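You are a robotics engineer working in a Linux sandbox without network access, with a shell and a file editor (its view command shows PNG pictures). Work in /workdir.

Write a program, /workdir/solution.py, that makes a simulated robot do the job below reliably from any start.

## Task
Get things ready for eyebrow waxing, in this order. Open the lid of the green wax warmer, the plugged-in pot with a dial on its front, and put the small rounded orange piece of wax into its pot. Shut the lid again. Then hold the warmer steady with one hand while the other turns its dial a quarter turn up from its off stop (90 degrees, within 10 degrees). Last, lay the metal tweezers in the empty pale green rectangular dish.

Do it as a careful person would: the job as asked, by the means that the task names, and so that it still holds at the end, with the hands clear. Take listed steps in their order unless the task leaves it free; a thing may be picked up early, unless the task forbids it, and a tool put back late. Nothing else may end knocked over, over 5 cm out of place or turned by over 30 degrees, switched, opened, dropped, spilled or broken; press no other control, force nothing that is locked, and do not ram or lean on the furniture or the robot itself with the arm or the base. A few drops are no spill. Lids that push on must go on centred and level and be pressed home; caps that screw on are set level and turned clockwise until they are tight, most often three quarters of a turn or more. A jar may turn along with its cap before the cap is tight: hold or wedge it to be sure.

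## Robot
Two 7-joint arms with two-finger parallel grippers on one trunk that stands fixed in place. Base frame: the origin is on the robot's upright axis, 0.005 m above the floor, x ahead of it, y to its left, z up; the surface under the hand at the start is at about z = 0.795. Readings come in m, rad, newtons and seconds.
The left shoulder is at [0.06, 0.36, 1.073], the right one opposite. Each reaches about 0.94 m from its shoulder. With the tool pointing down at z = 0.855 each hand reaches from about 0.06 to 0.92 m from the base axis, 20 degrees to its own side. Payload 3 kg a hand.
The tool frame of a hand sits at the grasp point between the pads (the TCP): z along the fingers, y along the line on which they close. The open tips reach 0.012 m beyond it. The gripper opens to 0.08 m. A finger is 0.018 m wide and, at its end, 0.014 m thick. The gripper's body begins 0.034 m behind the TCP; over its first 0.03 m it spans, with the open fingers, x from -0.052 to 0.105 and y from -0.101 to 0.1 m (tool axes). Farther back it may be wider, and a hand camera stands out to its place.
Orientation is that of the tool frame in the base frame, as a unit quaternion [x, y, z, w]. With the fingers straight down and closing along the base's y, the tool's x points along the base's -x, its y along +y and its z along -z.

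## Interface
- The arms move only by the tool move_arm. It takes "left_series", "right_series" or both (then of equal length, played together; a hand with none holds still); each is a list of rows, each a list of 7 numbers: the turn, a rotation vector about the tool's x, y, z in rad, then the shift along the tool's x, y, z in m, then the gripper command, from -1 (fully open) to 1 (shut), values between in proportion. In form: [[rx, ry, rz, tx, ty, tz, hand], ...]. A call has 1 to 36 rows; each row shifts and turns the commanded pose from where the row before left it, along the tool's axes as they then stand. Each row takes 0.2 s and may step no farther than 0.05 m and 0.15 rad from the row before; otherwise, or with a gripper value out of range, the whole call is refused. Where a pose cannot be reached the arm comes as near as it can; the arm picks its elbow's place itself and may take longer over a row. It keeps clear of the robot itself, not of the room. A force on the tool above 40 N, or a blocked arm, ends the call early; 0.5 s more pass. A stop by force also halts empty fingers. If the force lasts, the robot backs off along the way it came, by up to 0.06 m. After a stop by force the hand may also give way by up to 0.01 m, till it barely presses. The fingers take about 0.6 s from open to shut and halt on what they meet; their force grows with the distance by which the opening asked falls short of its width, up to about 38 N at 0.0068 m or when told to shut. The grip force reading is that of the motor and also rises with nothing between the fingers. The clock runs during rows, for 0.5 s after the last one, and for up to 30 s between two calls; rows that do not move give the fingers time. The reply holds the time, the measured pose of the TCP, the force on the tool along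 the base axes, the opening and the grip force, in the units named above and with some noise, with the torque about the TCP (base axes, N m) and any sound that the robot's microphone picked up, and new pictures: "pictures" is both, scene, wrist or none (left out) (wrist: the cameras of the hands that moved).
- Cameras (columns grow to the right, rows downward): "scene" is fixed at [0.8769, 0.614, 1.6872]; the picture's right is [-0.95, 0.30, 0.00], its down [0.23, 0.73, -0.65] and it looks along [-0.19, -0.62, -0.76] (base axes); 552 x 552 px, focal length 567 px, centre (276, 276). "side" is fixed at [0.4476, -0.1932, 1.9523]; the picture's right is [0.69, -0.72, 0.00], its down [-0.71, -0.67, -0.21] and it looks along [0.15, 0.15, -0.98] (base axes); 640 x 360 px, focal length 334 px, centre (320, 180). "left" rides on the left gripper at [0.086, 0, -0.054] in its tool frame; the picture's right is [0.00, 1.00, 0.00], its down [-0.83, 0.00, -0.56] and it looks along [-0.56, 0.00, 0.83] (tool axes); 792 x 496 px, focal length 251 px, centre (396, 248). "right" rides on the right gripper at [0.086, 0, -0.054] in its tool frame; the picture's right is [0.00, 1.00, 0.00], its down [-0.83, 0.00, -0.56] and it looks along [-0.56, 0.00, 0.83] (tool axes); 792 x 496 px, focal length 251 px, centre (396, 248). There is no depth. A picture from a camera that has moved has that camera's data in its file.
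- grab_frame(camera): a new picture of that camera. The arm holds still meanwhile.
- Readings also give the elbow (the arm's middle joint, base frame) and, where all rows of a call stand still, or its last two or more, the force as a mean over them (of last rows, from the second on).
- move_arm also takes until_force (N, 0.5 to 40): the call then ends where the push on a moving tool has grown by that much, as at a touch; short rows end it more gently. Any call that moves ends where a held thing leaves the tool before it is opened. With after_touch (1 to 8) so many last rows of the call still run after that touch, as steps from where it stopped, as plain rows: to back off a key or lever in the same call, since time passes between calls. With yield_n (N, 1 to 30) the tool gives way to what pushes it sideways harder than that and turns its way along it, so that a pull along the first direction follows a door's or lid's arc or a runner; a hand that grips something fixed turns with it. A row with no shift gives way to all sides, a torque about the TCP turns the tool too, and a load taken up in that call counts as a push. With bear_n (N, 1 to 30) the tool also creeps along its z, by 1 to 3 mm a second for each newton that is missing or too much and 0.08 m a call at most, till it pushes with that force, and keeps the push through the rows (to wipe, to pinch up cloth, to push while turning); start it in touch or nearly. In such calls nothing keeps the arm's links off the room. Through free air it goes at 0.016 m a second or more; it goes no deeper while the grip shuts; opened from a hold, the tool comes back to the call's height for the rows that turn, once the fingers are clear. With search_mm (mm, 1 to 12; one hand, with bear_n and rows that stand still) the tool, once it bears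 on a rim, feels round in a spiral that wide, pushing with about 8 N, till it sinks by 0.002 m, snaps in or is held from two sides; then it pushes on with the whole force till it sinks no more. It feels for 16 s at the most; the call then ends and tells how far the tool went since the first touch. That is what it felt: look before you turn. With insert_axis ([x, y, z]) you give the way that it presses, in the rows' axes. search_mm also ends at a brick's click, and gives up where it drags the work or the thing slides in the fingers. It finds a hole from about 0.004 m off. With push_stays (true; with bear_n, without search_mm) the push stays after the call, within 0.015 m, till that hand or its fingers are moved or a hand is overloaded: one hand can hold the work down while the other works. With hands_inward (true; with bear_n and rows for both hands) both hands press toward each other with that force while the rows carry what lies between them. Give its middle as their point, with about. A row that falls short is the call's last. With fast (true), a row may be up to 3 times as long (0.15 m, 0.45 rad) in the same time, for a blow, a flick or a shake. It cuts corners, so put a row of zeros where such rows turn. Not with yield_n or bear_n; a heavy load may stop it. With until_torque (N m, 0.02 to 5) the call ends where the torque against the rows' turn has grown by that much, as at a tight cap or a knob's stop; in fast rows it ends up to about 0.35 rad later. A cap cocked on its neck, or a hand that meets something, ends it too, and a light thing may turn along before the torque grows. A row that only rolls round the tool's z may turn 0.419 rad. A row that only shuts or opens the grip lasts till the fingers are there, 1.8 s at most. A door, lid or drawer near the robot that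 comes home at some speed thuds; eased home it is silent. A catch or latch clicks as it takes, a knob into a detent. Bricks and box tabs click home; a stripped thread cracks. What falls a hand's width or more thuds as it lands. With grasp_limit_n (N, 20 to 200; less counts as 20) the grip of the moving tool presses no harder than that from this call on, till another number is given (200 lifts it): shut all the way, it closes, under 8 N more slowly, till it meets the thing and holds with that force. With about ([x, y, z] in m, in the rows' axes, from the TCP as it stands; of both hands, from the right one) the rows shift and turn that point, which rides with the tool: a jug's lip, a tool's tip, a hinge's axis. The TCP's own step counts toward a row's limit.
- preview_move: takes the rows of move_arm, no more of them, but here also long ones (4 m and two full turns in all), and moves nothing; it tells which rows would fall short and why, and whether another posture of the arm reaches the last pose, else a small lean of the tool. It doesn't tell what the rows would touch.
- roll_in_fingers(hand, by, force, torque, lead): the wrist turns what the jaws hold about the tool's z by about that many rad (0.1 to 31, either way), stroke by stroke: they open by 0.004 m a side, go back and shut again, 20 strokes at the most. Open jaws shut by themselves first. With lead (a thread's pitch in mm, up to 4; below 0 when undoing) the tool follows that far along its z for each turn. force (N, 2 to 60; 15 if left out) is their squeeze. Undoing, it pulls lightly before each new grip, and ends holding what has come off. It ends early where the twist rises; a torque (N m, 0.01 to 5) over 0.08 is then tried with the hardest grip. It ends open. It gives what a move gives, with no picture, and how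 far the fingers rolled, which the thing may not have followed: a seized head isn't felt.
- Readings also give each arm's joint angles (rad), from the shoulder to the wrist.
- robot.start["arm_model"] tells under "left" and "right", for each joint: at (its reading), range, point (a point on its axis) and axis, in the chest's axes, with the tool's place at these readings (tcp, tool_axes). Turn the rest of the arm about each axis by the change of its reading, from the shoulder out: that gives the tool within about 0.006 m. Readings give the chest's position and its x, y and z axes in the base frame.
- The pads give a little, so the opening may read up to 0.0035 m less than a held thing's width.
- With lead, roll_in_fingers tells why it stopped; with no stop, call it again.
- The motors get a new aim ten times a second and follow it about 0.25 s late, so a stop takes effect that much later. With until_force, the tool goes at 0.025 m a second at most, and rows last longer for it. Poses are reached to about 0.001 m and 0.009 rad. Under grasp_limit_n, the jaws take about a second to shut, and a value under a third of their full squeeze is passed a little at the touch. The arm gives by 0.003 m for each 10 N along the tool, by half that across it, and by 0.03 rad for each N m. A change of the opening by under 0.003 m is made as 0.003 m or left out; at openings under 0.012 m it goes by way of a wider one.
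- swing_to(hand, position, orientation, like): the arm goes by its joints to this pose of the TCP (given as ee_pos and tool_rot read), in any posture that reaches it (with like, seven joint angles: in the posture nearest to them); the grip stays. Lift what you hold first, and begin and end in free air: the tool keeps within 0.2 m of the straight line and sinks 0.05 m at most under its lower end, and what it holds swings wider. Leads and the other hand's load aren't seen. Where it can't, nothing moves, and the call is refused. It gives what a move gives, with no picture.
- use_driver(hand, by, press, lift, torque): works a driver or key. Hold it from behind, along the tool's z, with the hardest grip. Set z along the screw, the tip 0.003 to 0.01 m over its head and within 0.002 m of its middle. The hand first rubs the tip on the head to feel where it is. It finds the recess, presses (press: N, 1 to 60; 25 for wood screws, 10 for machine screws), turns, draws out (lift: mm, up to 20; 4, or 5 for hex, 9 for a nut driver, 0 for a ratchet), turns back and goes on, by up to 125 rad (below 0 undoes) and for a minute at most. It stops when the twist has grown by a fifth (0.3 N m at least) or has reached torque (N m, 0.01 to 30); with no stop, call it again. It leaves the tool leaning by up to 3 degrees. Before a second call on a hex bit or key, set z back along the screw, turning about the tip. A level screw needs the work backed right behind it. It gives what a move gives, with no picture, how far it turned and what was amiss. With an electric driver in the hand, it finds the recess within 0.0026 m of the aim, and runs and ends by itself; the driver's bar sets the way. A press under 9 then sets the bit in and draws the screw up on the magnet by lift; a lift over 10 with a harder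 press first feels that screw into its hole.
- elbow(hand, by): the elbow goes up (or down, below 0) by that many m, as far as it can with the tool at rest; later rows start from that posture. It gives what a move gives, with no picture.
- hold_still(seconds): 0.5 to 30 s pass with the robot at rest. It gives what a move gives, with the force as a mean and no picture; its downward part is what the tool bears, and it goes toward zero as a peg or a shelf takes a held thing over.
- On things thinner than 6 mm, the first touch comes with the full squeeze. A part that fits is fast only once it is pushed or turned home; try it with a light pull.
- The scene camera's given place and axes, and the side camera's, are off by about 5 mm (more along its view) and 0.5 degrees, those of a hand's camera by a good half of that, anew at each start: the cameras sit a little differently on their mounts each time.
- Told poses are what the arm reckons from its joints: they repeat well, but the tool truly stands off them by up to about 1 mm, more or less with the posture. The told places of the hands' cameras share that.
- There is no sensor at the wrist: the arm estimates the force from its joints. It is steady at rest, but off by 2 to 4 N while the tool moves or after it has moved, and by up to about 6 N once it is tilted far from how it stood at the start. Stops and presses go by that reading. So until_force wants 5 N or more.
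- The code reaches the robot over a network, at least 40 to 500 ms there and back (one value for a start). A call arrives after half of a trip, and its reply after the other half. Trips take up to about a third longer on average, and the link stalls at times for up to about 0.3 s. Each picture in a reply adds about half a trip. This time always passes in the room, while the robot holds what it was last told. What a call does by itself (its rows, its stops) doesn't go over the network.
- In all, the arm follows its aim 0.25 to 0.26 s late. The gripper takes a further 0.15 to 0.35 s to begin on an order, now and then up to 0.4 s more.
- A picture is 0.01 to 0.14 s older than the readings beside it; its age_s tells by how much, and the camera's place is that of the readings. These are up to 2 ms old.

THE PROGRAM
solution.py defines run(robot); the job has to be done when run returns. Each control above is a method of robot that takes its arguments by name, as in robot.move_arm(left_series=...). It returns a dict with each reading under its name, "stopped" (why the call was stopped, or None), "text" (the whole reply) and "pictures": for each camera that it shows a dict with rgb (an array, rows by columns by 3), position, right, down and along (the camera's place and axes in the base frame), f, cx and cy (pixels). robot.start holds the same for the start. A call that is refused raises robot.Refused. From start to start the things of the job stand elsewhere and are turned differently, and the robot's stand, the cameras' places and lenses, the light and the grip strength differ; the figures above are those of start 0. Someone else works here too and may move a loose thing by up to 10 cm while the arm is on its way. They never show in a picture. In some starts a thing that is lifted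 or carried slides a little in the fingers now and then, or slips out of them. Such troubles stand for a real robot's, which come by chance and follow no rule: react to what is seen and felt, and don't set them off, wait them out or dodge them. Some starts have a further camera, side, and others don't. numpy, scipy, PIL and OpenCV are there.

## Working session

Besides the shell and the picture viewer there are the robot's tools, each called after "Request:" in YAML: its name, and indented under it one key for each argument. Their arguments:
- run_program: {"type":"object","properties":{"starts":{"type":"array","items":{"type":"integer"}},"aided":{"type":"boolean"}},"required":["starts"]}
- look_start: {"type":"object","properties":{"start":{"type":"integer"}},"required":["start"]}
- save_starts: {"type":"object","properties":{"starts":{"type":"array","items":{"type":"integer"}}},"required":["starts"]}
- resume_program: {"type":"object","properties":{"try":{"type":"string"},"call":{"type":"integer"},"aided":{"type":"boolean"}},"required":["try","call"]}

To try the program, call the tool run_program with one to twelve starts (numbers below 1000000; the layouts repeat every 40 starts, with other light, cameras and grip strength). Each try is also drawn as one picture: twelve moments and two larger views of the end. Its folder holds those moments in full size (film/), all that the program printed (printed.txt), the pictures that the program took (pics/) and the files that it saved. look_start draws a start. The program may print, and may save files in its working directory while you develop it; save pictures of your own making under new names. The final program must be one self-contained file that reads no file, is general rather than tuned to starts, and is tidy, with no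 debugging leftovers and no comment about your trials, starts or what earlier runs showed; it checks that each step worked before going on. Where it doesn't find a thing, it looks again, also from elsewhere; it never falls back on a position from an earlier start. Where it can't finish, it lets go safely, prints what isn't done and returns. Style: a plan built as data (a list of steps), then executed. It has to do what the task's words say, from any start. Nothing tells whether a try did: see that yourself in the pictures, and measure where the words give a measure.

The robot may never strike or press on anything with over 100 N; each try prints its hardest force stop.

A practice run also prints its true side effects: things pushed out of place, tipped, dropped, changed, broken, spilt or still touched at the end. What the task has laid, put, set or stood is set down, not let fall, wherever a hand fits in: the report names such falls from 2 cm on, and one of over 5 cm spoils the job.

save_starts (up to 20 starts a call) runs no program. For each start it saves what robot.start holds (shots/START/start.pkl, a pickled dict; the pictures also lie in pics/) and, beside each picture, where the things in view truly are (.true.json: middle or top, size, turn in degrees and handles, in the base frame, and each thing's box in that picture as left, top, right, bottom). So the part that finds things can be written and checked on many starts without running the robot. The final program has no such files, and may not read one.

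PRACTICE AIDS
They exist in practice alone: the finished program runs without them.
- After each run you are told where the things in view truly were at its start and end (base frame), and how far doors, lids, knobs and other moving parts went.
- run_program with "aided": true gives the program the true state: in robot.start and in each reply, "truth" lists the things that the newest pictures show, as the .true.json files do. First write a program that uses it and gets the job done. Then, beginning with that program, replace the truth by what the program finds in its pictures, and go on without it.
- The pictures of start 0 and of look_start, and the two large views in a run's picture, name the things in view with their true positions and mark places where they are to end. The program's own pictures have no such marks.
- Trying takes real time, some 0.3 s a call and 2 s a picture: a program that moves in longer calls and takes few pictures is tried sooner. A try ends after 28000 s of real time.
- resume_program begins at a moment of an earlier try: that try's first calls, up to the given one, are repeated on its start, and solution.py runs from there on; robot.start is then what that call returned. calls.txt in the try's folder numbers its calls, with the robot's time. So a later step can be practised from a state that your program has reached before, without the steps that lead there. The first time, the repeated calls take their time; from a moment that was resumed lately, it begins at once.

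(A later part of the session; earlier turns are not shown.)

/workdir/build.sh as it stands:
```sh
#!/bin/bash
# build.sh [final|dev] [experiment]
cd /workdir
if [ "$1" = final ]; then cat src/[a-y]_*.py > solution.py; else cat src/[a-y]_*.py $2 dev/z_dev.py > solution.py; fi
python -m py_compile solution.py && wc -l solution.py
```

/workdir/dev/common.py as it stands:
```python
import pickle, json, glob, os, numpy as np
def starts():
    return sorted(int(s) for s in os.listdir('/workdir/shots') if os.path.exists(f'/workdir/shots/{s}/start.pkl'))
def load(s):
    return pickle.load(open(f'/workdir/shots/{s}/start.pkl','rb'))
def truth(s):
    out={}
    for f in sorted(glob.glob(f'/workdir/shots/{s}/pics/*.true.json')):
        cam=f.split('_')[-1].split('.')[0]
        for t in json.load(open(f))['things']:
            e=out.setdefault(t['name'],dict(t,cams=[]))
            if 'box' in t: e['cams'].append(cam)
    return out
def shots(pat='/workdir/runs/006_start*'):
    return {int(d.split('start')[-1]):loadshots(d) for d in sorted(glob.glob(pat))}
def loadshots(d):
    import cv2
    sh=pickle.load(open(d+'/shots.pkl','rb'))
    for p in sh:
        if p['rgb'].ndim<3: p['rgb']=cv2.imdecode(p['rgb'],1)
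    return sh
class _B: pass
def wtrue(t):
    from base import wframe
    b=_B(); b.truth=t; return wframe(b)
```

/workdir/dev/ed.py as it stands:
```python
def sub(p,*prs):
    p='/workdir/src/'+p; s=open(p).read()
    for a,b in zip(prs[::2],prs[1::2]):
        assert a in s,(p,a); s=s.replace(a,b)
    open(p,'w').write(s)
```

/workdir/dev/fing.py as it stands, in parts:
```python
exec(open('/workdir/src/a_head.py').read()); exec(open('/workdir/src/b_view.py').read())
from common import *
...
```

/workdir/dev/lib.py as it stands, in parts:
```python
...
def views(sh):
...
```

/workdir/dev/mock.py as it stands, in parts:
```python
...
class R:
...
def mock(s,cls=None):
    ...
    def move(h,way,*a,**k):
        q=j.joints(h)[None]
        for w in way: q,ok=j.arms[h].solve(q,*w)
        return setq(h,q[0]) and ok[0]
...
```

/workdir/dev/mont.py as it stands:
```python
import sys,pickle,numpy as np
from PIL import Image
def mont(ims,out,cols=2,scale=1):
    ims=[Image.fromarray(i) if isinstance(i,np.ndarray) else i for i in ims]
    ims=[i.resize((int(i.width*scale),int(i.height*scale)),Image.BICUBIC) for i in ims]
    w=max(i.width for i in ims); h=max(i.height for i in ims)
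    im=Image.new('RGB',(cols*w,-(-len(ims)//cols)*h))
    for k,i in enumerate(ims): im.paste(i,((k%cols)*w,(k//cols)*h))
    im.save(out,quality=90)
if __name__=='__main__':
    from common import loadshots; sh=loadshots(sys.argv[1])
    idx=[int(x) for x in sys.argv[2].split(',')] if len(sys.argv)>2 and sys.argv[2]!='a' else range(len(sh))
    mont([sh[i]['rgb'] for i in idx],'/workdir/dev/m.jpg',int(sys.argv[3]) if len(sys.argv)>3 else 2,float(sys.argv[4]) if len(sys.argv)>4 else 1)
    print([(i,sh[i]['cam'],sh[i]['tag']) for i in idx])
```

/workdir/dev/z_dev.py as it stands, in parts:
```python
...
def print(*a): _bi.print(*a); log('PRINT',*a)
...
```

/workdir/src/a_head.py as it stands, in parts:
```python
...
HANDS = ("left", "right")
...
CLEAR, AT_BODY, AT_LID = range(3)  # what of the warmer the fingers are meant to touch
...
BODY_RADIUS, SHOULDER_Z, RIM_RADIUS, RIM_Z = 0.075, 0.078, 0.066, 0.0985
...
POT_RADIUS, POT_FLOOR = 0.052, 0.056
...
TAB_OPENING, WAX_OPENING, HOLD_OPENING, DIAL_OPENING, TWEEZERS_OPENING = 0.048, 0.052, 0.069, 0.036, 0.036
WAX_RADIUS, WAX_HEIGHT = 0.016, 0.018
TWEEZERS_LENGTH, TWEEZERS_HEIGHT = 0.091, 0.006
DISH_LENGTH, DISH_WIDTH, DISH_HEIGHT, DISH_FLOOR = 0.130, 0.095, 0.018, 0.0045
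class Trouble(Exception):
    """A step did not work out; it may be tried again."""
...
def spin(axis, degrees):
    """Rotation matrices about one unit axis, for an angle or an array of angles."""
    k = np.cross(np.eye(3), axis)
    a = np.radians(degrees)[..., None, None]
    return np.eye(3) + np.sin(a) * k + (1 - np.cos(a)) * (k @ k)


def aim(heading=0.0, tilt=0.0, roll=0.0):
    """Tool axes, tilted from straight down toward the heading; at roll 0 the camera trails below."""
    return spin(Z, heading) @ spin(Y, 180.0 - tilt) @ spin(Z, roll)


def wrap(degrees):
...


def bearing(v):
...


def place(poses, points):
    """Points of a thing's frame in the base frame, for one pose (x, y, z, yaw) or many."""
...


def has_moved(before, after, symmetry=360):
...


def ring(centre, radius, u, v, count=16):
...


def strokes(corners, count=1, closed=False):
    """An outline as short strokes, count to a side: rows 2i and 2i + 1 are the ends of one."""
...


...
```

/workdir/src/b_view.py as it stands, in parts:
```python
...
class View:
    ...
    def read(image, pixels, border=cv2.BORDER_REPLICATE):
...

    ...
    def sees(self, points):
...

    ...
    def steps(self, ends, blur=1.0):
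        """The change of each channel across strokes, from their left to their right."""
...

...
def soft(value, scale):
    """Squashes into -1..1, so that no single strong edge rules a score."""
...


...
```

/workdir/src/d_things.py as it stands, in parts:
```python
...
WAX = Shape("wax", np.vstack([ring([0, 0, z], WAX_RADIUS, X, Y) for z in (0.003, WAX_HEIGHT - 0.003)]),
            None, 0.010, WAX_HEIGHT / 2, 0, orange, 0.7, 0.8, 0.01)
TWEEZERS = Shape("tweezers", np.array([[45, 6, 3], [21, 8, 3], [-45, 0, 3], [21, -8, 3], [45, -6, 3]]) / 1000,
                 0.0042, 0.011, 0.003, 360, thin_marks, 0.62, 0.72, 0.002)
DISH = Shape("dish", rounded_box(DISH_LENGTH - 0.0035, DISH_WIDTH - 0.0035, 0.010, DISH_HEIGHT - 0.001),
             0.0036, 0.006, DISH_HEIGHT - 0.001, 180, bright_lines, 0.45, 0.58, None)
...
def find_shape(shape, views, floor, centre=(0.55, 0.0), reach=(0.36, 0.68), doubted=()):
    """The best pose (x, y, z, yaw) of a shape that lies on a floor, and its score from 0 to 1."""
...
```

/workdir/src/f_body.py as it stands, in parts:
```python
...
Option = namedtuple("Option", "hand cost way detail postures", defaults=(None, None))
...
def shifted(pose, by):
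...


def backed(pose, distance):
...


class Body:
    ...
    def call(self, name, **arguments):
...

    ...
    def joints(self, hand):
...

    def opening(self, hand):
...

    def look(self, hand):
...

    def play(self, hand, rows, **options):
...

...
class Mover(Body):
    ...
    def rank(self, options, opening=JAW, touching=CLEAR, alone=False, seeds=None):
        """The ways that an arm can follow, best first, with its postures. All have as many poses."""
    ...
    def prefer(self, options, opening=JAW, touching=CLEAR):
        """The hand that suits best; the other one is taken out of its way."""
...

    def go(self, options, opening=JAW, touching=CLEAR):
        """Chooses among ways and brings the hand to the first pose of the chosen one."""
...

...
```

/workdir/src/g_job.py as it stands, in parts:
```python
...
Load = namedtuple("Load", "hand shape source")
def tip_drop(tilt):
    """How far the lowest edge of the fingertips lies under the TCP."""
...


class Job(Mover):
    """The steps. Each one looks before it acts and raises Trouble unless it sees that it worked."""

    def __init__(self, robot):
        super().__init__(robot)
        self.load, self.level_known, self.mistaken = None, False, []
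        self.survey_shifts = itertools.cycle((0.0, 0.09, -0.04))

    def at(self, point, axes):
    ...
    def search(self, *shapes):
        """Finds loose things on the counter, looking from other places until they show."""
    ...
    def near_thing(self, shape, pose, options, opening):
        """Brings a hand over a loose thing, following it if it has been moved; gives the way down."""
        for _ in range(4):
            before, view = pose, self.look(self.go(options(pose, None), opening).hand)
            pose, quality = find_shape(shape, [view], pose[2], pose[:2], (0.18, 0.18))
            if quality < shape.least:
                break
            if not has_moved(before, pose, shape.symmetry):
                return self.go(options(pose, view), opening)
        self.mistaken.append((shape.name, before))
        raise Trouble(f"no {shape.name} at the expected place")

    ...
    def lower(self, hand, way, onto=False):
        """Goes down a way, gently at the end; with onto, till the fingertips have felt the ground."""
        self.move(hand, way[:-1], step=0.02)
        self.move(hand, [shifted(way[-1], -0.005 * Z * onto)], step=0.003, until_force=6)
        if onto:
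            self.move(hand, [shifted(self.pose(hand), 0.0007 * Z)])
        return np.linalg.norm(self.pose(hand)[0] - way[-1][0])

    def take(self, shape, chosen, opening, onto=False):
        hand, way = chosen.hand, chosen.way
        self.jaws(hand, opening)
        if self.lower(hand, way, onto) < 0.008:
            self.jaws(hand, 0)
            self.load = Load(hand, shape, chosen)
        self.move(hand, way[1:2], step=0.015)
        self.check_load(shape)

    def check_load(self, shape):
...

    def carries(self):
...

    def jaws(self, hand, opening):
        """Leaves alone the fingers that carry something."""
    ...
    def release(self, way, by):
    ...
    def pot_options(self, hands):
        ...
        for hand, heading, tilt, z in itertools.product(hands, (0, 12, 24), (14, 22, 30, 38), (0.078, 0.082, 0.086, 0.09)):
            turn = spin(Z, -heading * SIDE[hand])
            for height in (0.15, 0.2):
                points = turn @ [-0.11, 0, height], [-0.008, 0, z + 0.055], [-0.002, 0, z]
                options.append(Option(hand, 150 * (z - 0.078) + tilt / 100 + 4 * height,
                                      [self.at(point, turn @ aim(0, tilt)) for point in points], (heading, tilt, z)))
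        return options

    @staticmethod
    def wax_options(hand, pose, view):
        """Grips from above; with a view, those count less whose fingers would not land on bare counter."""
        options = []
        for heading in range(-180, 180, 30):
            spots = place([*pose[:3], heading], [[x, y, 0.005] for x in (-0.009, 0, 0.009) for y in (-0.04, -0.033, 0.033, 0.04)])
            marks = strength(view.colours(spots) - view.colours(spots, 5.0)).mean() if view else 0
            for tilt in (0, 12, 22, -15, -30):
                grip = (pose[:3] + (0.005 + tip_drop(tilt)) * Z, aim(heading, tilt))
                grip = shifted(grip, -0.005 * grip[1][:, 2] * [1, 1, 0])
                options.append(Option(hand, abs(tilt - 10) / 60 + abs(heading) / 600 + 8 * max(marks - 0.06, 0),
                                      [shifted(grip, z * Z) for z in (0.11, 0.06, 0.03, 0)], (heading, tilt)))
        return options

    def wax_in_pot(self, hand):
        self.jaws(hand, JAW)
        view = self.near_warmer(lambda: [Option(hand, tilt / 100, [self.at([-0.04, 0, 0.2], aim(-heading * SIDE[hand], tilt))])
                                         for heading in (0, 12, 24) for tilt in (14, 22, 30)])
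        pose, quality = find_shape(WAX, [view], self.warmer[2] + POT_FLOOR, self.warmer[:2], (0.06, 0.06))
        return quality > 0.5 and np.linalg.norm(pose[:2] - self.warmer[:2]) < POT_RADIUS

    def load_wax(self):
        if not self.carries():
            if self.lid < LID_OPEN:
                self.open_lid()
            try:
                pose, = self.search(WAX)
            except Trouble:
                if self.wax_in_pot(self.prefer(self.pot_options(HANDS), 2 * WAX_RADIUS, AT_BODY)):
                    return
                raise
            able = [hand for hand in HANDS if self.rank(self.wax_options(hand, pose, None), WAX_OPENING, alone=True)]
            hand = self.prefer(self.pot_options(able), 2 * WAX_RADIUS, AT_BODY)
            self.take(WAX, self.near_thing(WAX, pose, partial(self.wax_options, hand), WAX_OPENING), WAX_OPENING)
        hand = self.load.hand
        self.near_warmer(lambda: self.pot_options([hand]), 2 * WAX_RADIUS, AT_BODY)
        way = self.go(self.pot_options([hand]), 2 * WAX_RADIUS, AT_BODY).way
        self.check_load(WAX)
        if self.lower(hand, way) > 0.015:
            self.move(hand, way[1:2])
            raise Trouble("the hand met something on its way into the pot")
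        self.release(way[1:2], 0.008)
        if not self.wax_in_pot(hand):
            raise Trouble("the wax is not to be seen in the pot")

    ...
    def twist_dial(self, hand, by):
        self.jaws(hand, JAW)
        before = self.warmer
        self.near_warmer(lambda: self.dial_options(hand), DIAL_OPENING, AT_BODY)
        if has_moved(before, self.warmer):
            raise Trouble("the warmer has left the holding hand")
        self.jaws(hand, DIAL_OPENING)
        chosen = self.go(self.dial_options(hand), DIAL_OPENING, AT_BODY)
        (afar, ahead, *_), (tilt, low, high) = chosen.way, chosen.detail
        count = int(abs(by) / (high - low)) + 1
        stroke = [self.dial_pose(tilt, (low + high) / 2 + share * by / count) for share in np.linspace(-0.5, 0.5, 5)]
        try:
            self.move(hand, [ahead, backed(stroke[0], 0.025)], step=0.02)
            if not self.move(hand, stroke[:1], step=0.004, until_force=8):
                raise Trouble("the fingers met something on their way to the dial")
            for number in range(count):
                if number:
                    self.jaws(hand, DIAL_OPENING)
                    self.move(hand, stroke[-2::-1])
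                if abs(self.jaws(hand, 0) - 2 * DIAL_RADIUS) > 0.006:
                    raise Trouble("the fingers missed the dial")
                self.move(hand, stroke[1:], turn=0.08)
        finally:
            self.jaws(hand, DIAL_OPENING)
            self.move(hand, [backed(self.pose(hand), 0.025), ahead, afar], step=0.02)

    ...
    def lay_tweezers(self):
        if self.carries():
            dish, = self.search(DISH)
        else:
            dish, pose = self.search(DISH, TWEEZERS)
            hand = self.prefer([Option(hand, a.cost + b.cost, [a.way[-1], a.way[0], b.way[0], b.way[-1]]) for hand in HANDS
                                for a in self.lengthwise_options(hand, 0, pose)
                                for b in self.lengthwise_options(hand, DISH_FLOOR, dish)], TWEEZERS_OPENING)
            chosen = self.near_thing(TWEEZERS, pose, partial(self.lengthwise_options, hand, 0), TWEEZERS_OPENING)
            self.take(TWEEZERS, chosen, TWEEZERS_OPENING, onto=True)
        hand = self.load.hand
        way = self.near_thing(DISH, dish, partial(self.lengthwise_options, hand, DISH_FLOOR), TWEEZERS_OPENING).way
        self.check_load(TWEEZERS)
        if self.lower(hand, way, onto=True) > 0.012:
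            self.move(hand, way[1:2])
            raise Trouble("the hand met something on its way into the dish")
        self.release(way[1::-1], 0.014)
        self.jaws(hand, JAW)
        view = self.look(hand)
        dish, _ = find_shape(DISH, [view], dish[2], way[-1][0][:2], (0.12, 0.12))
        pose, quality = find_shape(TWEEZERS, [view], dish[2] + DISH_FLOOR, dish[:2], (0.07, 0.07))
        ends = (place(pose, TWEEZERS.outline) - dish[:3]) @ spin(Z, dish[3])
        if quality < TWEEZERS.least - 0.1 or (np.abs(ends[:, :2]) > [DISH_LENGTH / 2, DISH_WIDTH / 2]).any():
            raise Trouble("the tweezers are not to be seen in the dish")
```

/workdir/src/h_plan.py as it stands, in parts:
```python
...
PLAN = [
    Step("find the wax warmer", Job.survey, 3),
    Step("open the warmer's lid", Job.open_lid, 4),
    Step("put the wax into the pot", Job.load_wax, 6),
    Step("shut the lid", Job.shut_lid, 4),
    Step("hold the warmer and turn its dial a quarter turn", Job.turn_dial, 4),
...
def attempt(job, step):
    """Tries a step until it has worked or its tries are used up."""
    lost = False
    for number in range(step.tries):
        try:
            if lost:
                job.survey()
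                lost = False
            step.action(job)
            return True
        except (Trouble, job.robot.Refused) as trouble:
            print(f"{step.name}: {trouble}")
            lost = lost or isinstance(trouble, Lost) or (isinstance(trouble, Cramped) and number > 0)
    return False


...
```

Request:
run_program:
  starts: [29,107]
  aided: true

```text
start 29: the program ran to its end; ended at 203 s after 97 calls; force stops 1, the hardest at 40 N; side effects: tweezers was dropped, not set down; picture: runs/022_start29/film.png
truly, at the start (base frame, m): wax warmer lid middle [0.811, -0.042, 0.912], turned to -0.0 degrees (shut 0.0, open 100.0); wax block middle [0.323, -0.017, 0.813], turned -59.0 degrees; wax warmer middle [0.808, -0.042, 0.853], turned -91.0 degrees; wax warmer dial middle [0.723, -0.03, 0.845], turned to 0.0 degrees (shut 0.0, open 140.0); tweezers middle [0.337, 0.085, 0.807], turned 114.0 degrees; wax dish middle [0.445, -0.379, 0.813], turned -179.0 degrees; hot roller middle [0.615, 0.187, 0.835], turned -91.0 degrees; dabber dish middle [0.584, -0.166, 0.894], slid to -0.0 (shut 0.0, open 0.004); hot roller middle [0.617, 0.267, 0.835], turned -91.0 degrees; makeup mirror head middle [0.826, -0.283, 1.036], turned to 0.0 degrees (shut 0.0, open 40.0); hot roller middle [0.663, 0.226, 0.835], turned -91.0 degrees; hot roller middle [0.665, 0.306, 0.835], turned -91.0 degrees; nail polish bottle middle [0.92, -0.316, 1.371], turned -88.0 degrees; roller set switch middle [0.739, 0.18, 0.825], turned to -11.0 degrees (shut -11.0, open 11.0); polish remover dabber middle [0.584, -0.166, 0.845], turned -91.0 degrees; spare toothbrush head middle [0.587, 0.389, 0.842], turned -91.0 degrees
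truly, at the end (base frame, m): wax warmer lid middle [0.811, -0.042, 0.912], turned to -0.0 degrees (shut 0.0, open 100.0); wax block middle [0.323, -0.017, 0.813], turned -59.0 degrees; wax warmer middle [0.808, -0.042, 0.853], turned -91.0 degrees; wax warmer dial middle [0.723, -0.03, 0.845], turned to 0.0 degrees (shut 0.0, open 140.0); tweezers middle [0.211, 0.065, 0.049], turned -63.0 degrees; wax dish middle [0.445, -0.379, 0.813], turned -179.0 degrees; hot roller middle [0.615, 0.187, 0.835], turned -91.0 degrees; hot roller middle [0.617, 0.267, 0.835], turned -91.0 degrees; hot roller middle [0.663, 0.226, 0.835], turned -91.0 degrees; dabber dish middle [0.584, -0.166, 0.894], slid to -0.0 (shut 0.0, open 0.004); polish remover dabber middle [0.584, -0.166, 0.845], turned -91.0 degrees; hot roller middle [0.665, 0.306, 0.835], turned -91.0 degrees; roller set switch middle [0.739, 0.18, 0.825], turned to -11.0 degrees (shut -11.0, open 11.0); fifth false fingernail middle [0.578, -0.408, 0.824], turned -91.0 degrees; fourth false fingernail middle [0.578, -0.392, 0.824], turned -91.0 degrees; third false fingernail middle [0.578, -0.376, 0.824], turned -91.0 degrees
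truly, parts that move: wax warmer lid turns from 0 (shut) to 100 (open) degrees: -0 at the start, -0 to -0 on the way, -0 at the end; wax warmer dial turns from 0 (shut) to 140 (open) degrees: 0 at the start, 0 to 0 on the way, 0 at the end; dabber dish slides from 0 (shut) to 4 (open) mm: -0 at the start, -0 to -0 on the way, -0 at the end; makeup mirror head turns from 0 (shut) to 40 (open) degrees: 0 at the start, 0 to 0 on the way, 0 at the end; roller set switch turns from -11 (shut) to 11 (open) degrees: -11 at the start, -11 to -11 on the way, -11 at the end; nail care drawer slides from 0 (shut) to 425 (open) mm: 0 at the start, 0 to 0 on the way, 0 at the end; hair styling drawer slides from 0 (shut) to 425 (open) mm: 0 at the start, 0 to 0 on the way, 0 at the end

start 107: the program ran to its end; ended at 473 s after 196 calls; force stops 0; side effects: none; picture: runs/022_start107/film.png
truly, at the start (base frame, m): wax warmer lid middle [0.833, 0.04, 0.918], turned to -0.0 degrees (shut 0.0, open 100.0); wax block middle [0.388, 0.044, 0.819], turned 165.0 degrees; wax warmer middle [0.83, 0.04, 0.859], turned -83.0 degrees; wax warmer dial middle [0.744, 0.04, 0.851], turned to 0.0 degrees (shut 0.0, open 140.0); tweezers middle [0.482, -0.038, 0.813], turned 115.0 degrees; wax dish middle [0.39, -0.194, 0.819], turned 33.0 degrees; hot roller middle [0.607, 0.239, 0.841], turned -83.0 degrees; hot roller middle [0.597, 0.318, 0.841], turned -83.0 degrees; makeup mirror head middle [0.883, -0.196, 1.042], turned to 0.0 degrees (shut 0.0, open 40.0); dabber dish middle [0.626, -0.116, 0.9], slid to -0.0 (shut 0.0, open 0.004); hot roller middle [0.648, 0.284, 0.841], turned -83.0 degrees; hot roller middle [0.639, 0.363, 0.841], turned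 -83.0 degrees; spare toothbrush head middle [0.55, 0.434, 0.848], turned -83.0 degrees; roller set lid middle [0.798, 0.328, 0.9], turned to -0.0 degrees (shut 0.0, open 92.0); spare toothbrush head middle [0.546, 0.464, 0.848], turned -83.0 degrees; gel pot lid middle [0.639, -0.225, 0.837], turned -83.0 degrees
truly, at the end (base frame, m): wax warmer lid middle [0.833, 0.04, 0.918], turned to -0.0 degrees (shut 0.0, open 100.0); wax block middle [0.388, 0.044, 0.819], turned 165.0 degrees; wax warmer middle [0.83, 0.04, 0.859], turned -83.0 degrees; wax warmer dial middle [0.744, 0.04, 0.851], turned to 0.0 degrees (shut 0.0, open 140.0); tweezers middle [0.436, -0.055, 0.813], turned 110.0 degrees; wax dish middle [0.39, -0.194, 0.819], turned 33.0 degrees; dabber dish middle [0.626, -0.116, 0.9], slid to -0.0 (shut 0.0, open 0.004); polish remover dabber middle [0.626, -0.116, 0.851], turned -83.0 degrees; gel pot lid middle [0.639, -0.225, 0.837], turned -83.0 degrees; gel polish pot middle [0.639, -0.225, 0.821], turned -83.0 degrees; nail gel brush middle [0.694, -0.178, 0.815], turned 12.0 degrees; hot roller middle [0.607, 0.239, 0.841], turned -83.0 degrees; nail care drawer middle [0.536, 0.06, 0.668], slid to 0.0 (shut 0.0, open 0.425); fan timer dial middle [0.29, -0.753, 1.205], turned to 0.0 degrees (shut 0.0, open 270.0); first false fingernail middle [0.647, -0.292, 0.829], turned -83.0 degrees; second false fingernail middle [0.649, -0.308, 0.829], turned -83.0 degrees
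truly, parts that move: wax warmer lid turns from 0 (shut) to 100 (open) degrees: -0 at the start, -0 to -0 on the way, -0 at the end; wax warmer dial turns from 0 (shut) to 140 (open) degrees: 0 at the start, 0 to 0 on the way, 0 at the end; makeup mirror head turns from 0 (shut) to 40 (open) degrees: 0 at the start, 0 to 0 on the way, 0 at the end; dabber dish slides from 0 (shut) to 4 (open) mm: -0 at the start, -0 to -0 on the way, -0 at the end; roller set lid turns from 0 (shut) to 92 (open) degrees: -0 at the start, -0 to -0 on the way, -0 at the end; roller set switch turns from -11 (shut) to 11 (open) degrees: -11 at the start, -11 to -11 on the way, -11 at the end; fan timer dial turns from 0 (shut) to 270 (open) degrees: 0 at the start, 0 to 0 on the way, 0 at the end; nail care drawer slides from 0 (shut) to 425 (open) mm: 0 at the start, 0 to 0 on the way, 0 at the end
```

```bash
cd /workdir && grep -h "RES\|passed its" runs/022_*/log.txt | cut -c1-140
```

```text
RES 0.021 0 ([-23.0, -0.0, -10.0], 0, 115.0, 16.2) ([-23.0, -0.0, -11.0], 0, 115.0, 16.2)
RES 0.021 15 ([-23.0, 0.0, -11.0], 0, 115.0, 16.2) ([-24.0, 1.0, -12.0], 0, 114.0, 16.2)
RES 0.021 -15 ([-22.0, 0.0, -12.0], 0, 114.0, 16.0) ([-21.0, 1.0, -13.0], 0, 114.0, 16.0)
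RES 0.021 -30 ([-19.0, 0.0, -13.0], 0, 114.0, 15.6) ([-19.0, 1.0, -13.0], 0, 115.0, 15.8)
RES 0.021 30 no arm gets there with room to spare
RES 0.027 0 ([-28.0, 1.0, -10.0], 0, 114.0, 16.2) ([-28.0, 0.0, -11.0], 0, 114.0, 16.2)
RES 0.015 0 ([-16.0, 0.0, -10.0], 0, 115.0, 16.0) ([-16.0, 0.0, -10.0], 0, 115.0, 16.2)
RES 0.034 0 ([-35.0, 0.0, -10.0], 0, 115.0, 15.1) ([-35.0, 0.0, -11.0], 0, 115.0, 15.1)
RES -0.036 0 ([38.0, -0.0, -10.0], 0, 114.0, 4.9) ([38.0, -0.0, -11.0], 0, 114.0, 4.9)
RES 0 0 ([-2.0, 0.0, -10.0], 0, 114.0, 13.4) ([-2.0, -0.0, -10.0], 0, 114.0, 13.4)
RES 0 15 ([-0.0, 0.0, -12.0], 0, 114.0, 12.6) ([-1.0, -0.0, -12.0], 0, 114.0, 12.6)
RES 0 -15 ([53.0, -3.0, -13.0], 0, 109.0, 0.0) ([52.0, -3.0, -24.0], 0, 110.0, 0.0)
23 32.6 lower/move l [0.315 0.074 0.816] [-499.4  107.9   10.9] F [-0.6  0.2  0.1] w 0.035 STOP row 10 (left hand): the force on the tool pa
RES 0.021 0 ([-24.0, 0.0, -9.0], 0, 114.0, 16.1) ([-24.0, -0.0, -10.0], 0, 114.0, 16.1)
RES 0.021 15 ([-22.0, 0.0, -12.0], 0, 112.0, 16.1) ([-22.0, -0.0, -12.0], 0, 112.0, 16.1)
RES 0.021 -15 ([-22.0, 0.0, -12.0], 0, 112.0, 16.1) ([-22.0, 0.0, -12.0], 0, 112.0, 16.1)
RES 0.021 -30 ([51.0, -2.0, -13.0], 0, 112.0, 0.0) ([109.0, -32.0, -784.0], 180, -63.0, 0.0)
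RES 0.021 30 no arm gets there with room to spare
RES 0.027 0 no tweezers at the expected place
RES 0.015 0 no tweezers at the expected place
RES 0.034 0 no tweezers at the expected place
RES -0.036 0 no tweezers at the expected place
RES 0 0 no tweezers at the expected place
RES 0 15 no tweezers at the expected place
RES 0 -15 no tweezers at the expected place
```

```bash
cd /workdir/dev; PYTHONPATH=. python - <<'E'
from ed import sub
s=open('../src/g_job.py').read()
a=s.index('    @staticmethod\n    def lengthwise_options'); b=s.index('        self.check_load(TWEEZERS)\n        if self.lower')
s=s[:a]+'''    @staticmethod
    def tweezers_options(hand, pose, view=None):
        """Upright grips, best at the widest part: a leaning pad would squeeze the wedge shape out."""
        options = []
        for along, sense, skew in itertools.product((TWEEZERS_BELLY, 0.0, -TWEEZERS_BELLY), (1, -1), SKEWS):
            way = way_down(place(pose, along * X), pose[3] + bearing(sense * X) + skew, 0)
            options.append(Option(hand, 30 * (TWEEZERS_BELLY - along) + abs(skew) / 25, way, along * sense))
        return options

    @staticmethod
    def dish_options(hand, ahead, pose, view=None):
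        """Ways into the dish for a hand that holds the tweezers so far ahead of their middle."""
        options = []
        for sense, skew, tilt in itertools.product((1, -1), SKEWS, (0, 12, -12, -24)):
            heading = pose[3] + bearing(sense * X) + skew
            way = way_down(place([*pose[:3], heading], [ahead, 0, DISH_FLOOR]), heading, tilt)
            options.append(Option(hand, abs(tilt) / 8 + abs(skew) / 40, way))
        return options

    def lay_tweezers(self):
        if self.carries():
            dish, = self.search(DISH)
        else:
            dish, pose = self.search(DISH, TWEEZERS)
            takes = [best for hand in HANDS for best in self.rank(self.tweezers_options(hand, pose), TWEEZERS_OPENING, alone=True)[:1]]
            hand = self.prefer([lay._replace(cost=lay.cost + take.cost) for take in takes
                                for lay in self.dish_options(take.hand, take.detail, dish)], TWEEZERS_OPENING)
            chosen = self.near_thing(TWEEZERS, pose, partial(self.tweezers_options, hand), TWEEZERS_OPENING)
            self.take(TWEEZERS, chosen, TWEEZERS_OPENING, onto=True)
        hand = self.load.hand
        way = self.near_thing(DISH, dish, partial(self.dish_options, hand, self.load.source.detail), TWEEZERS_OPENING).way
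'''+s[b:]
open('../src/g_job.py','w').write(s)
sub('g_job.py','''class Job(Mover):''','''def way_down(spot, heading, tilt):
    """From a place with a good view, down till the fingertips stand on a spot."""
    end = (spot + tip_drop(tilt) * Z, aim(heading, tilt))
    return [backed(end, 0.13), *(shifted(end, z * Z) for z in (0.06, 0.024, 0))]


class Job(Mover):''','''step=0.003, until_force=6)
        if onto:
            self.move(hand, [shifted(self.pose(hand), 0.0007 * Z)])
''','''step=0.002, until_force=6)
''')
sub('a_head.py','TWEEZERS_LENGTH, TWEEZERS_HEIGHT = 0.091, 0.006','TWEEZERS_BELLY, SKEWS = 0.019, (0, 12, -12, 24, -24)')
E
cat > tq.py <<'E'
from mock import *
for s in starts():
    j=mock(s,Job); T=j.T; z=j.warmer[2]; out=[]
    P=lambda n,d:np.array([*T[n]['centre'][:2],z,T[n]['yaw']+d])
    pose,dish=P('tweezers',90),P('wax dish',0)
    for h in HANDS:
        for t in j.rank(j.tweezers_options(h,pose),TWEEZERS_OPENING,alone=True)[:1]:
            for l in j.rank(j.dish_options(h,t.detail,dish),TWEEZERS_OPENING,alone=True)[:1]:
                sk=lambda o,p:round(float(wrap(2*(bearing(-o.way[-1][1][:,0])-p[3]))/2))
                out.append((round(t.cost+l.cost,1).item(),h[0],round(1000*float((t.way[-1][0]-pose[:3])@spin(Z,pose[3])@X)),sk(t,pose),sk(l,dish),round(float(np.degrees(np.arccos(-l.way[-1][1][2,2].clip(-1,1)))))))
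    if not out or min(out)[0]>1.6: print(s,*sorted(out))
E
time python tq.py
```

```text
5 (3.5, 'l', -19, 0, 0, 0) (3.7, 'r', -19, 0, 0, 0)
6 (2.8, 'r', 19, 0, -12, 0) (4.4, 'l', 19, 0, 12, 24)
17 (1.8, 'r', 19, 12, 0, 0) (5.2, 'l', 19, 12, -12, 24)
26 (2.7, 'r', 0, 24, 0, 0) (2.8, 'l', 0, 24, 0, 0)
103 (2.3, 'l', 19, -24, 0, 0) (2.3, 'r', 19, -24, 0, 0)
104 (1.8, 'r', 19, 0, -12, 0) (2.4, 'l', 19, 0, 0, 12)
106 (2.7, 'r', 0, 24, 0, 0) (2.8, 'l', 0, 24, 0, 0)
real	0m30.645s
user	0m34.542s
sys	0m0.906s
```

```bash
cd /workdir/dev && cat > tt3.py <<'E'
from lib import *
NAME={'wax':'wax block','dish':'wax dish','tweezers':'tweezers'}
def both(shape,p):
    t=np.array(p['truth'][NAME[shape.name]]['centre']); a=(shape,[p['view']],p['warmer'][2],t[:2],(.14,.14)); P,q=find_shape(*a); p2,q2=find_shape(*a,doubted=[P]*9)
    return f"{shape.name[:2]} {q:.2f}/{q2:.2f} e{np.linalg.norm(P[:2]-t[:2])*1000:.0f}"
def mouth(p,d):
    v=p['view']; ends=place(p['warmer']+d,strokes(ring(RIM_Z*Z,POT_RADIUS,X,Y,32),closed=True)); seen=v.sees(ends[::2])
    return (soft(v.steps(ends,6.0)[:,0],.1)*seen).sum()/seen.sum()
for d in sorted(glob.glob('../runs/021*')):
    sh=[p for p in views(loadshots(d)) if '_lower' in p['tag']][::2]
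    offs=lambda r:[mouth(sh[1],np.r_[c,0]) for c in ring([0,0,0],r,X,Y,12)]
    print(d[12:],both(WAX,sh[0]),both(TWEEZERS,sh[2]),both(DISH,sh[-1]),'pot %.2f'%mouth(sh[1],0),'3mm min %.2f'%min(offs(.003)),'far max',np.array([max(offs(r)) for r in(.015,.025,.04,.06,.1)]))
E
python tt3.py
```

```text
start118 wa 0.96/0.36 e1 tw 0.79/0.25 e1 di 0.34/0.28 e2 pot 0.24 3mm min 0.13 far max [0.25 0.04 0.25 0.5  0.61]
start26 wa 0.97/0.31 e1 tw 0.77/0.50 e3 di 0.40/0.32 e1 pot 0.19 3mm min 0.09 far max [0.21 0.09 0.21 0.67 0.56]
start27 wa 0.95/0.20 e1 tw 0.77/0.50 e4 di 0.41/0.28 e2 pot 0.28 3mm min 0.13 far max [0.17 0.11 0.21 0.51 0.57]
start29 wa 0.96/0.30 e1 tw 0.79/0.46 e1 di 0.42/-0.48 e0 pot 0.27 3mm min 0.12 far max [0.09 0.1  0.27 0.48 0.6 ]
start30 wa 0.97/0.39 e1 tw 0.80/0.38 e1 di 0.46/0.35 e0 pot 0.39 3mm min 0.32 far max [0.11 0.12 0.25 0.57 0.57]
start31 wa 0.95/0.33 e2 tw 0.78/0.58 e1 di 0.52/0.36 e1 pot 0.08 3mm min -0.04 far max [0.3  0.1  0.34 0.59 0.58]
```

```bash
cd /workdir/dev && PYTHONPATH=. python - <<'E'
from ed import sub
sub('g_job.py',
'''following it if it has been moved; gives the way down."""''','''following it if it has been moved; gives the way down and its pose."""''',
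'''                return self.go(options(pose, view), opening)
''','''                return self.go(options(pose, view), opening), pose
''',
'''    def take(self, shape, chosen, opening, onto=False):
        hand, way = chosen.hand, chosen.way
        self.jaws(hand, opening)
        if self.lower(hand, way, onto) < 0.008:
            self.jaws(hand, 0)
            self.load = Load(hand, shape, chosen)
''','''    def take(self, shape, pose, options, opening, onto=False):
        """Picks a thing up, with a last look from just above it."""
        chosen, pose = self.near_thing(shape, pose, options, opening)
        hand, way = chosen.hand, chosen.way
        self.jaws(hand, opening)
        self.move(hand, way[:-1], step=0.02)
        seen, _ = find_shape(shape, [self.look(hand)], pose[2], pose[:2], (0.08, 0.08))
        if not has_moved(pose, seen, 0) and self.lower(hand, way[-2:], onto) < 0.008:
            self.jaws(hand, 0)
            self.load = Load(hand, shape, chosen)
            self.handled.add(shape.name)
''',
'''self.load, self.level_known, self.mistaken = None, False, []''','''self.load, self.level_known, self.mistaken, self.handled = None, False, [], set()''',
'''            try:
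                pose, = self.search(WAX)
            except Trouble:
                if self.wax_in_pot(self.prefer(self.pot_options(HANDS), 2 * WAX_RADIUS, AT_BODY)):
                    return
                raise
''','''            if WAX.name in self.handled and self.wax_in_pot(self.prefer(self.pot_options(HANDS), 2 * WAX_RADIUS, AT_BODY)):
                return
            pose, = self.search(WAX)
''',
'''self.take(WAX, self.near_thing(WAX, pose, partial(self.wax_options, hand), WAX_OPENING), WAX_OPENING)''','''self.take(WAX, pose, partial(self.wax_options, hand), WAX_OPENING)''',
'''            chosen = self.near_thing(TWEEZERS, pose, partial(self.tweezers_options, hand), TWEEZERS_OPENING)
            self.take(TWEEZERS, chosen, TWEEZERS_OPENING, onto=True)
''','''            self.take(TWEEZERS, pose, partial(self.tweezers_options, hand), TWEEZERS_OPENING, onto=True)
''',
'''self.load.source.detail), TWEEZERS_OPENING).way''','''self.load.source.detail), TWEEZERS_OPENING)[0].way''',
'''self.release(way[1::-1], 0.014)''','''self.release(way[1::-1], 0.012)''',
'''> [DISH_LENGTH / 2, DISH_WIDTH / 2]).any()''','''+ 0.004 > [DISH_LENGTH / 2, DISH_WIDTH / 2]).any()''')
sub('h_plan.py','''        try:
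            if lost:''','''        try:
            if number:
                job.call("hold_still", seconds=1.0)
            if lost:''')
E
cat > e8.py <<'E'

_tr=Job.travel; _drops={'wax':[.5,1.0],'tweezers':[.5,1.0]}
def _travel(self,hand,goal):
    if self.load and self.load.hand==hand and _drops[self.load.shape.name] and np.abs(goal-self.joints(hand)).max()>.1:
        f=_drops[self.load.shape.name].pop(0)
        if f==1: _tr(self,hand,goal)
        else: self.move(hand,[(self.pose(hand)[0]+.06*Z,self.pose(hand)[1]@spin(X,12)@spin(Y,15))])
        self.asked[hand]=self.opening(hand)+.01; self.play(hand,np.zeros((1,6))); self.asked[hand]=0; self.play(hand,np.zeros((1,6)))
        raise Trouble('injected drop')
    _tr(self,hand,goal)
Job.travel=_travel
PLAN[:]=[s for s in PLAN if s.action not in(Job.shut_lid,Job.turn_dial)]
E
cd .. && ./build.sh dev dev/e8.py
```

```text
1329 solution.py
```

Request:
run_program:
  starts: [26,5,35,117]
  aided: true

```text
start 26: the program ran to its end; ended at 243 s after 154 calls; force stops 0; side effects: none; picture: runs/023_start26/film.png
truly, at the start (base frame, m): wax warmer lid middle [0.835, -0.045, 0.913], turned to -0.0 degrees (shut 0.0, open 100.0); wax block middle [0.562, 0.015, 0.814], turned -161.0 degrees; wax warmer middle [0.832, -0.044, 0.854], turned -92.0 degrees; wax warmer dial middle [0.747, -0.032, 0.846], turned to 0.0 degrees (shut 0.0, open 140.0); tweezers middle [0.525, 0.185, 0.808], turned -174.0 degrees; wax dish middle [0.459, -0.19, 0.814], turned -152.0 degrees; makeup mirror head middle [0.848, -0.285, 1.037], turned to 0.0 degrees (shut 0.0, open 40.0); dabber dish middle [0.607, -0.167, 0.895], slid to -0.0 (shut 0.0, open 0.004); gel pot lid middle [0.603, -0.277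, 0.832], turned -92.0 degrees; first false fingernail middle [0.601, -0.345, 0.824], turned -92.0 degrees; second false fingernail middle [0.601, -0.361, 0.824], turned -92.0 degrees; third false fingernail middle [0.6, -0.377, 0.824], turned -92.0 degrees; fourth false fingernail middle [0.6, -0.393, 0.824], turned -92.0 degrees; fifth false fingernail middle [0.599, -0.409, 0.824], turned -92.0 degrees; first false fingernail middle [0.651, -0.347, 0.824], turned -92.0 degrees; polish remover dabber middle [0.607, -0.167, 0.846], turned -92.0 degrees
truly, at the end (base frame, m): wax warmer lid middle [0.919, -0.048, 0.974], turned to 93.5 degrees (shut 0.0, open 100.0); wax block middle [0.54, -0.167, 0.82], turned 102.0 degrees; wax warmer middle [0.836, -0.046, 0.854], turned -92.0 degrees; wax warmer dial middle [0.75, -0.033, 0.846], turned to 0.0 degrees (shut 0.0, open 140.0); tweezers middle [0.525, 0.185, 0.808], turned -174.0 degrees; wax dish middle [0.459, -0.19, 0.814], turned -152.0 degrees; spare toothbrush head middle [0.615, 0.418, 0.843], turned -92.0 degrees; spare toothbrush head middle [0.614, 0.388, 0.843], turned -92.0 degrees; fifth false fingernail middle [0.599, -0.409, 0.824], turned -92.0 degrees; fourth false fingernail middle [0.6, -0.393, 0.824], turned -92.0 degrees; third false fingernail middle [0.6, -0.377, 0.824], turned -92.0 degrees; second false fingernail middle [0.601, -0.361, 0.824], turned -92.0 degrees; first false fingernail middle [0.601, -0.345, 0.824], turned -92.0 degrees; press-on nail stand middle [0.6, -0.377, 0.814], turned -92.0 degrees
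truly, parts that move: wax warmer lid turns from 0 (shut) to 100 (open) degrees: -0 at the start, -0 to 93.5 on the way, 93.5 at the end; wax warmer dial turns from 0 (shut) to 140 (open) degrees: 0 at the start, 0 to 0 on the way, 0 at the end; makeup mirror head turns from 0 (shut) to 40 (open) degrees: 0 at the start, 0 to 0 on the way, 0 at the end; dabber dish slides from 0 (shut) to 4 (open) mm: -0 at the start, -0 to -0 on the way, -0 at the end; mirror light button slides from 0 (shut) to 2 (open) mm: -0 at the start, -0 to -0 on the way, -0 at the end; roller set switch turns from -11 (shut) to 11 (open) degrees: -11 at the start, -11 to -11 on the way, -11 at the end; roller set lid turns from 0 (shut) to 92 (open) degrees: -0 at the start, -0 to -0 on the way, -0 at the end; nail care drawer slides from 0 (shut) to 425 (open) mm: 74.7 at the start, 74.7 to 74.7 on the way, 74.7 at the end
put the wax into the pot: injected drop
put the wax into the pot: injected drop
put the wax into the pot: no wax in the fingers
put the wax into the pot: no wax in the fingers
put the wax into the pot: no wax in the fingers
put the wax into the pot: no wax in the fingers
Not done: put the wax into the pot; lay the tweezers in the dish; take the hands away

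start 5: the program ran to its end; ended at 333 s after 175 calls; force stops 0; side effects: tweezers was dropped, not set down; picture: runs/023_start5/film.png
truly, at the start (base frame, m): wax warmer lid middle [0.862, -0.067, 0.917], turned to 16.1 degrees (shut 0.0, open 100.0); wax block middle [0.494, 0.184, 0.799], turned 126.0 degrees; wax warmer middle [0.854, -0.066, 0.839], turned -96.0 degrees; wax warmer dial middle [0.77, -0.046, 0.831], turned to 0.0 degrees (shut 0.0, open 140.0); tweezers middle [0.622, -0.09, 0.793], turned 169.0 degrees; wax dish middle [0.44, -0.233, 0.799], turned -5.0 degrees; dabber dish middle [0.63, -0.186, 0.88], slid to -0.0 (shut 0.0, open 0.004); polish remover dabber middle [0.63, -0.186, 0.832], turned -96.0 degrees; gel pot lid middle [0.618, -0.295, 0.817], turned -96.0 degrees; gel polish pot middle [0.618, -0.295, 0.801], turned -96.0 degrees; makeup mirror head middle [0.862, -0.32, 1.022], turned to 0.0 degrees (shut 0.0, open 40.0); first false fingernail middle [0.612, -0.363, 0.81], turned -96.0 degrees; second false fingernail middle [0.61, -0.379, 0.81], turned -96.0 degrees; third false fingernail middle [0.608, -0.395, 0.81], turned -96.0 degrees
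truly, at the end (base frame, m): wax warmer lid middle [0.939, -0.072, 0.959], turned to 92.9 degrees (shut 0.0, open 100.0); wax block middle [0.858, -0.065, 0.849], turned -11.0 degrees; wax warmer middle [0.857, -0.065, 0.839], turned -95.0 degrees; wax warmer dial middle [0.772, -0.047, 0.831], turned to 0.0 degrees (shut 0.0, open 140.0); tweezers middle [0.436, -0.23, 0.797], turned 83.0 degrees; wax dish middle [0.44, -0.233, 0.799], turned -5.0 degrees; fan timer dial middle [0.161, -0.733, 1.185], turned to 0.0 degrees (shut 0.0, open 270.0); fifth false fingernail middle [0.605, -0.426, 0.81], turned -96.0 degrees; fourth false fingernail middle [0.607, -0.41, 0.81], turned -96.0 degrees; third false fingernail middle [0.608, -0.395, 0.81], turned -96.0 degrees; second false fingernail middle [0.61, -0.379, 0.81], turned -96.0 degrees; first false fingernail middle [0.612, -0.363, 0.81], turned -96.0 degrees; press-on nail stand middle [0.608, -0.395, 0.799], turned -96.0 degrees
truly, parts that move: wax warmer lid turns from 0 (shut) to 100 (open) degrees: 16.1 at the start, 16 to 92.9 on the way, 92.9 at the end; wax warmer dial turns from 0 (shut) to 140 (open) degrees: 0 at the start, 0 to 0 on the way, 0 at the end; dabber dish slides from 0 (shut) to 4 (open) mm: -0 at the start, -0 to -0 on the way, -0 at the end; makeup mirror head turns from 0 (shut) to 40 (open) degrees: 0 at the start, 0 to 0 on the way, 0 at the end; mirror light button slides from 0 (shut) to 2 (open) mm: -0 at the start, -0 to -0 on the way, -0 at the end; roller set switch turns from -11 (shut) to 11 (open) degrees: -11 at the start, -11 to -11 on the way, -11 at the end; roller set lid turns from 0 (shut) to 92 (open) degrees: -0 at the start, -0 to -0 on the way, -0 at the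 end; nail care drawer slides from 0 (shut) to 425 (open) mm: 69.3 at the start, 69.3 to 69.3 on the way, 69.3 at the end
put the wax into the pot: injected drop
put the wax into the pot: injected drop
lay the tweezers in the dish: injected drop
lay the tweezers in the dish: injected drop
Done.

start 35: the program ran to its end; ended at 320 s after 174 calls; force stops 0; side effects: tweezers was dropped, not set down; picture: runs/023_start35/film.png
truly, at the start (base frame, m): wax warmer lid middle [0.882, 0.031, 0.932], turned to 12.2 degrees (shut 0.0, open 100.0); wax block middle [0.38, 0.263, 0.818], turned -30.0 degrees; wax warmer middle [0.876, 0.031, 0.858], turned -85.0 degrees; wax warmer dial middle [0.79, 0.034, 0.85], turned to 0.0 degrees (shut 0.0, open 140.0); tweezers middle [0.453, -0.086, 0.812], turned -135.0 degrees; wax dish middle [0.463, -0.313, 0.818], turned -19.0 degrees; dabber dish middle [0.666, -0.116, 0.899], slid to -0.0 (shut 0.0, open 0.004); makeup mirror head middle [0.919, -0.207, 1.041], turned to 0.0 degrees (shut 0.0, open 40.0); gel pot lid middle [0.675, -0.226, 0.836], turned -85.0 degrees; first false fingernail middle [0.68, -0.294, 0.829], turned -85.0 degrees; second false fingernail middle [0.681, -0.31, 0.829], turned -85.0 degrees; polish remover dabber middle [0.666, -0.116, 0.85], turned -85.0 degrees; third false fingernail middle [0.683, -0.326, 0.829], turned -85.0 degrees; fourth false fingernail middle [0.684, -0.342, 0.829], turned -85.0 degrees; gel polish pot middle [0.675, -0.226, 0.82], turned -85.0 degrees; fifth false fingernail middle [0.685, -0.358, 0.829], turned -85.0 degrees
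truly, at the end (base frame, m): wax warmer lid middle [0.951, 0.037, 0.979], turned to 85.4 degrees (shut 0.0, open 100.0); wax block middle [0.88, 0.032, 0.874], turned 174.0 degrees; wax warmer middle [0.878, 0.031, 0.858], turned -85.0 degrees; wax warmer dial middle [0.791, 0.034, 0.85], turned to 0.0 degrees (shut 0.0, open 140.0); tweezers middle [0.461, -0.312, 0.816], turned 70.0 degrees; wax dish middle [0.463, -0.313, 0.818], turned -19.0 degrees; fan timer dial middle [0.304, -0.739, 1.204], turned to 0.0 degrees (shut 0.0, open 270.0); spare toothbrush head middle [0.61, 0.466, 0.847], turned -85.0 degrees; spare toothbrush head middle [0.612, 0.436, 0.847], turned -85.0 degrees
truly, parts that move: wax warmer lid turns from 0 (shut) to 100 (open) degrees: 12.2 at the start, 12.2 to 85.4 on the way, 85.4 at the end; wax warmer dial turns from 0 (shut) to 140 (open) degrees: 0 at the start, 0 to 0 on the way, 0 at the end; dabber dish slides from 0 (shut) to 4 (open) mm: -0 at the start, -0 to -0 on the way, -0 at the end; makeup mirror head turns from 0 (shut) to 40 (open) degrees: 0 at the start, 0 to 0 on the way, 0 at the end; fan timer dial turns from 0 (shut) to 270 (open) degrees: 0 at the start, 0 to 0 on the way, 0 at the end; roller set switch turns from -11 (shut) to 11 (open) degrees: -11 at the start, -11 to -11 on the way, -11 at the end; roller set lid turns from 0 (shut) to 92 (open) degrees: -0 at the start, -0 to -0 on the way, -0 at the end; mirror light button slides from 0 (shut) to 2 (open) mm: -0 at the start, -0 to -0 on the way, -0 at the end
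put the wax into the pot: injected drop
put the wax into the pot: injected drop
lay the tweezers in the dish: injected drop
lay the tweezers in the dish: injected drop
Done.

start 117: the program ran to its end; ended at 309 s after 176 calls; force stops 0; side effects: tweezers was dropped, not set down; picture: runs/023_start117/film.png
truly, at the start (base frame, m): wax warmer lid middle [0.812, 0.039, 0.929], turned to 19.2 degrees (shut 0.0, open 100.0); wax block middle [0.493, 0.329, 0.808], turned -6.0 degrees; wax warmer middle [0.803, 0.038, 0.848], turned -86.0 degrees; wax warmer dial middle [0.716, 0.041, 0.84], turned to 0.0 degrees (shut 0.0, open 140.0); tweezers middle [0.454, -0.011, 0.802], turned 179.0 degrees; wax dish middle [0.491, -0.257, 0.808], turned 20.0 degrees; dabber dish middle [0.592, -0.109, 0.889], slid to -0.0 (shut 0.0, open 0.004); makeup mirror head middle [0.845, -0.2, 1.031], turned to 0.0 degrees (shut 0.0, open 40.0); gel pot lid middle [0.6, -0.218, 0.826], turned -86.0 degrees; polish remover dabber middle [0.592, -0.109, 0.84], turned -86.0 degrees; first false fingernail middle [0.606, -0.286, 0.818], turned -86.0 degrees; second false fingernail middle [0.607, -0.302, 0.818], turned -86.0 degrees; gel polish pot middle [0.6, -0.218, 0.81], turned -86.0 degrees; third false fingernail middle [0.608, -0.318, 0.818], turned -86.0 degrees; fourth false fingernail middle [0.609, -0.334, 0.818], turned -86.0 degrees; first false fingernail middle [0.655, -0.282, 0.818], turned -86.0 degrees
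truly, at the end (base frame, m): wax warmer lid middle [0.887, 0.046, 0.968], turned to 93.2 degrees (shut 0.0, open 100.0); wax block middle [0.804, 0.038, 0.863], turned -148.0 degrees; wax warmer middle [0.804, 0.038, 0.848], turned -85.0 degrees; wax warmer dial middle [0.718, 0.04, 0.84], turned to 0.0 degrees (shut 0.0, open 140.0); tweezers middle [0.489, -0.256, 0.806], turned -73.0 degrees; wax dish middle [0.491, -0.257, 0.808], turned 20.0 degrees; fan timer dial middle [0.229, -0.731, 1.194], turned to 0.0 degrees (shut 0.0, open 270.0); spare toothbrush head middle [0.537, 0.474, 0.837], turned -86.0 degrees; spare toothbrush head middle [0.539, 0.444, 0.837], turned -86.0 degrees; hot roller middle [0.581, 0.326, 0.83], turned -86.0 degrees; hot roller middle [0.625, 0.369, 0.83], turned -86.0 degrees; fifth false fingernail middle [0.611, -0.35, 0.818], turned -86.0 degrees; fourth false fingernail middle [0.609, -0.334, 0.818], turned -86.0 degrees; pacifier middle [0.533, 0.659, 0.822], turned -86.0 degrees; third false fingernail middle [0.608, -0.318, 0.818], turned -86.0 degrees
truly, parts that move: wax warmer lid turns from 0 (shut) to 100 (open) degrees: 19.2 at the start, 19.2 to 93.2 on the way, 93.2 at the end; wax warmer dial turns from 0 (shut) to 140 (open) degrees: 0 at the start, 0 to 0 on the way, 0 at the end; dabber dish slides from 0 (shut) to 4 (open) mm: -0 at the start, -0 to -0 on the way, -0 at the end; makeup mirror head turns from 0 (shut) to 40 (open) degrees: 0 at the start, 0 to 0 on the way, 0 at the end; mirror light button slides from 0 (shut) to 2 (open) mm: -0 at the start, -0 to -0 on the way, -0 at the end; roller set switch turns from -11 (shut) to 11 (open) degrees: -11 at the start, -11 to -11 on the way, -11 at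 the end; roller set lid turns from 0 (shut) to 92 (open) degrees: -0 at the start, -0 to -0 on the way, -0 at the end; fan timer dial turns from 0 (shut) to 270 (open) degrees: 0 at the start, 0 to 0 on the way, 0 at the end
put the wax into the pot: injected drop
put the wax into the pot: injected drop
lay the tweezers in the dish: injected drop
lay the tweezers in the dish: injected drop
Done.
```

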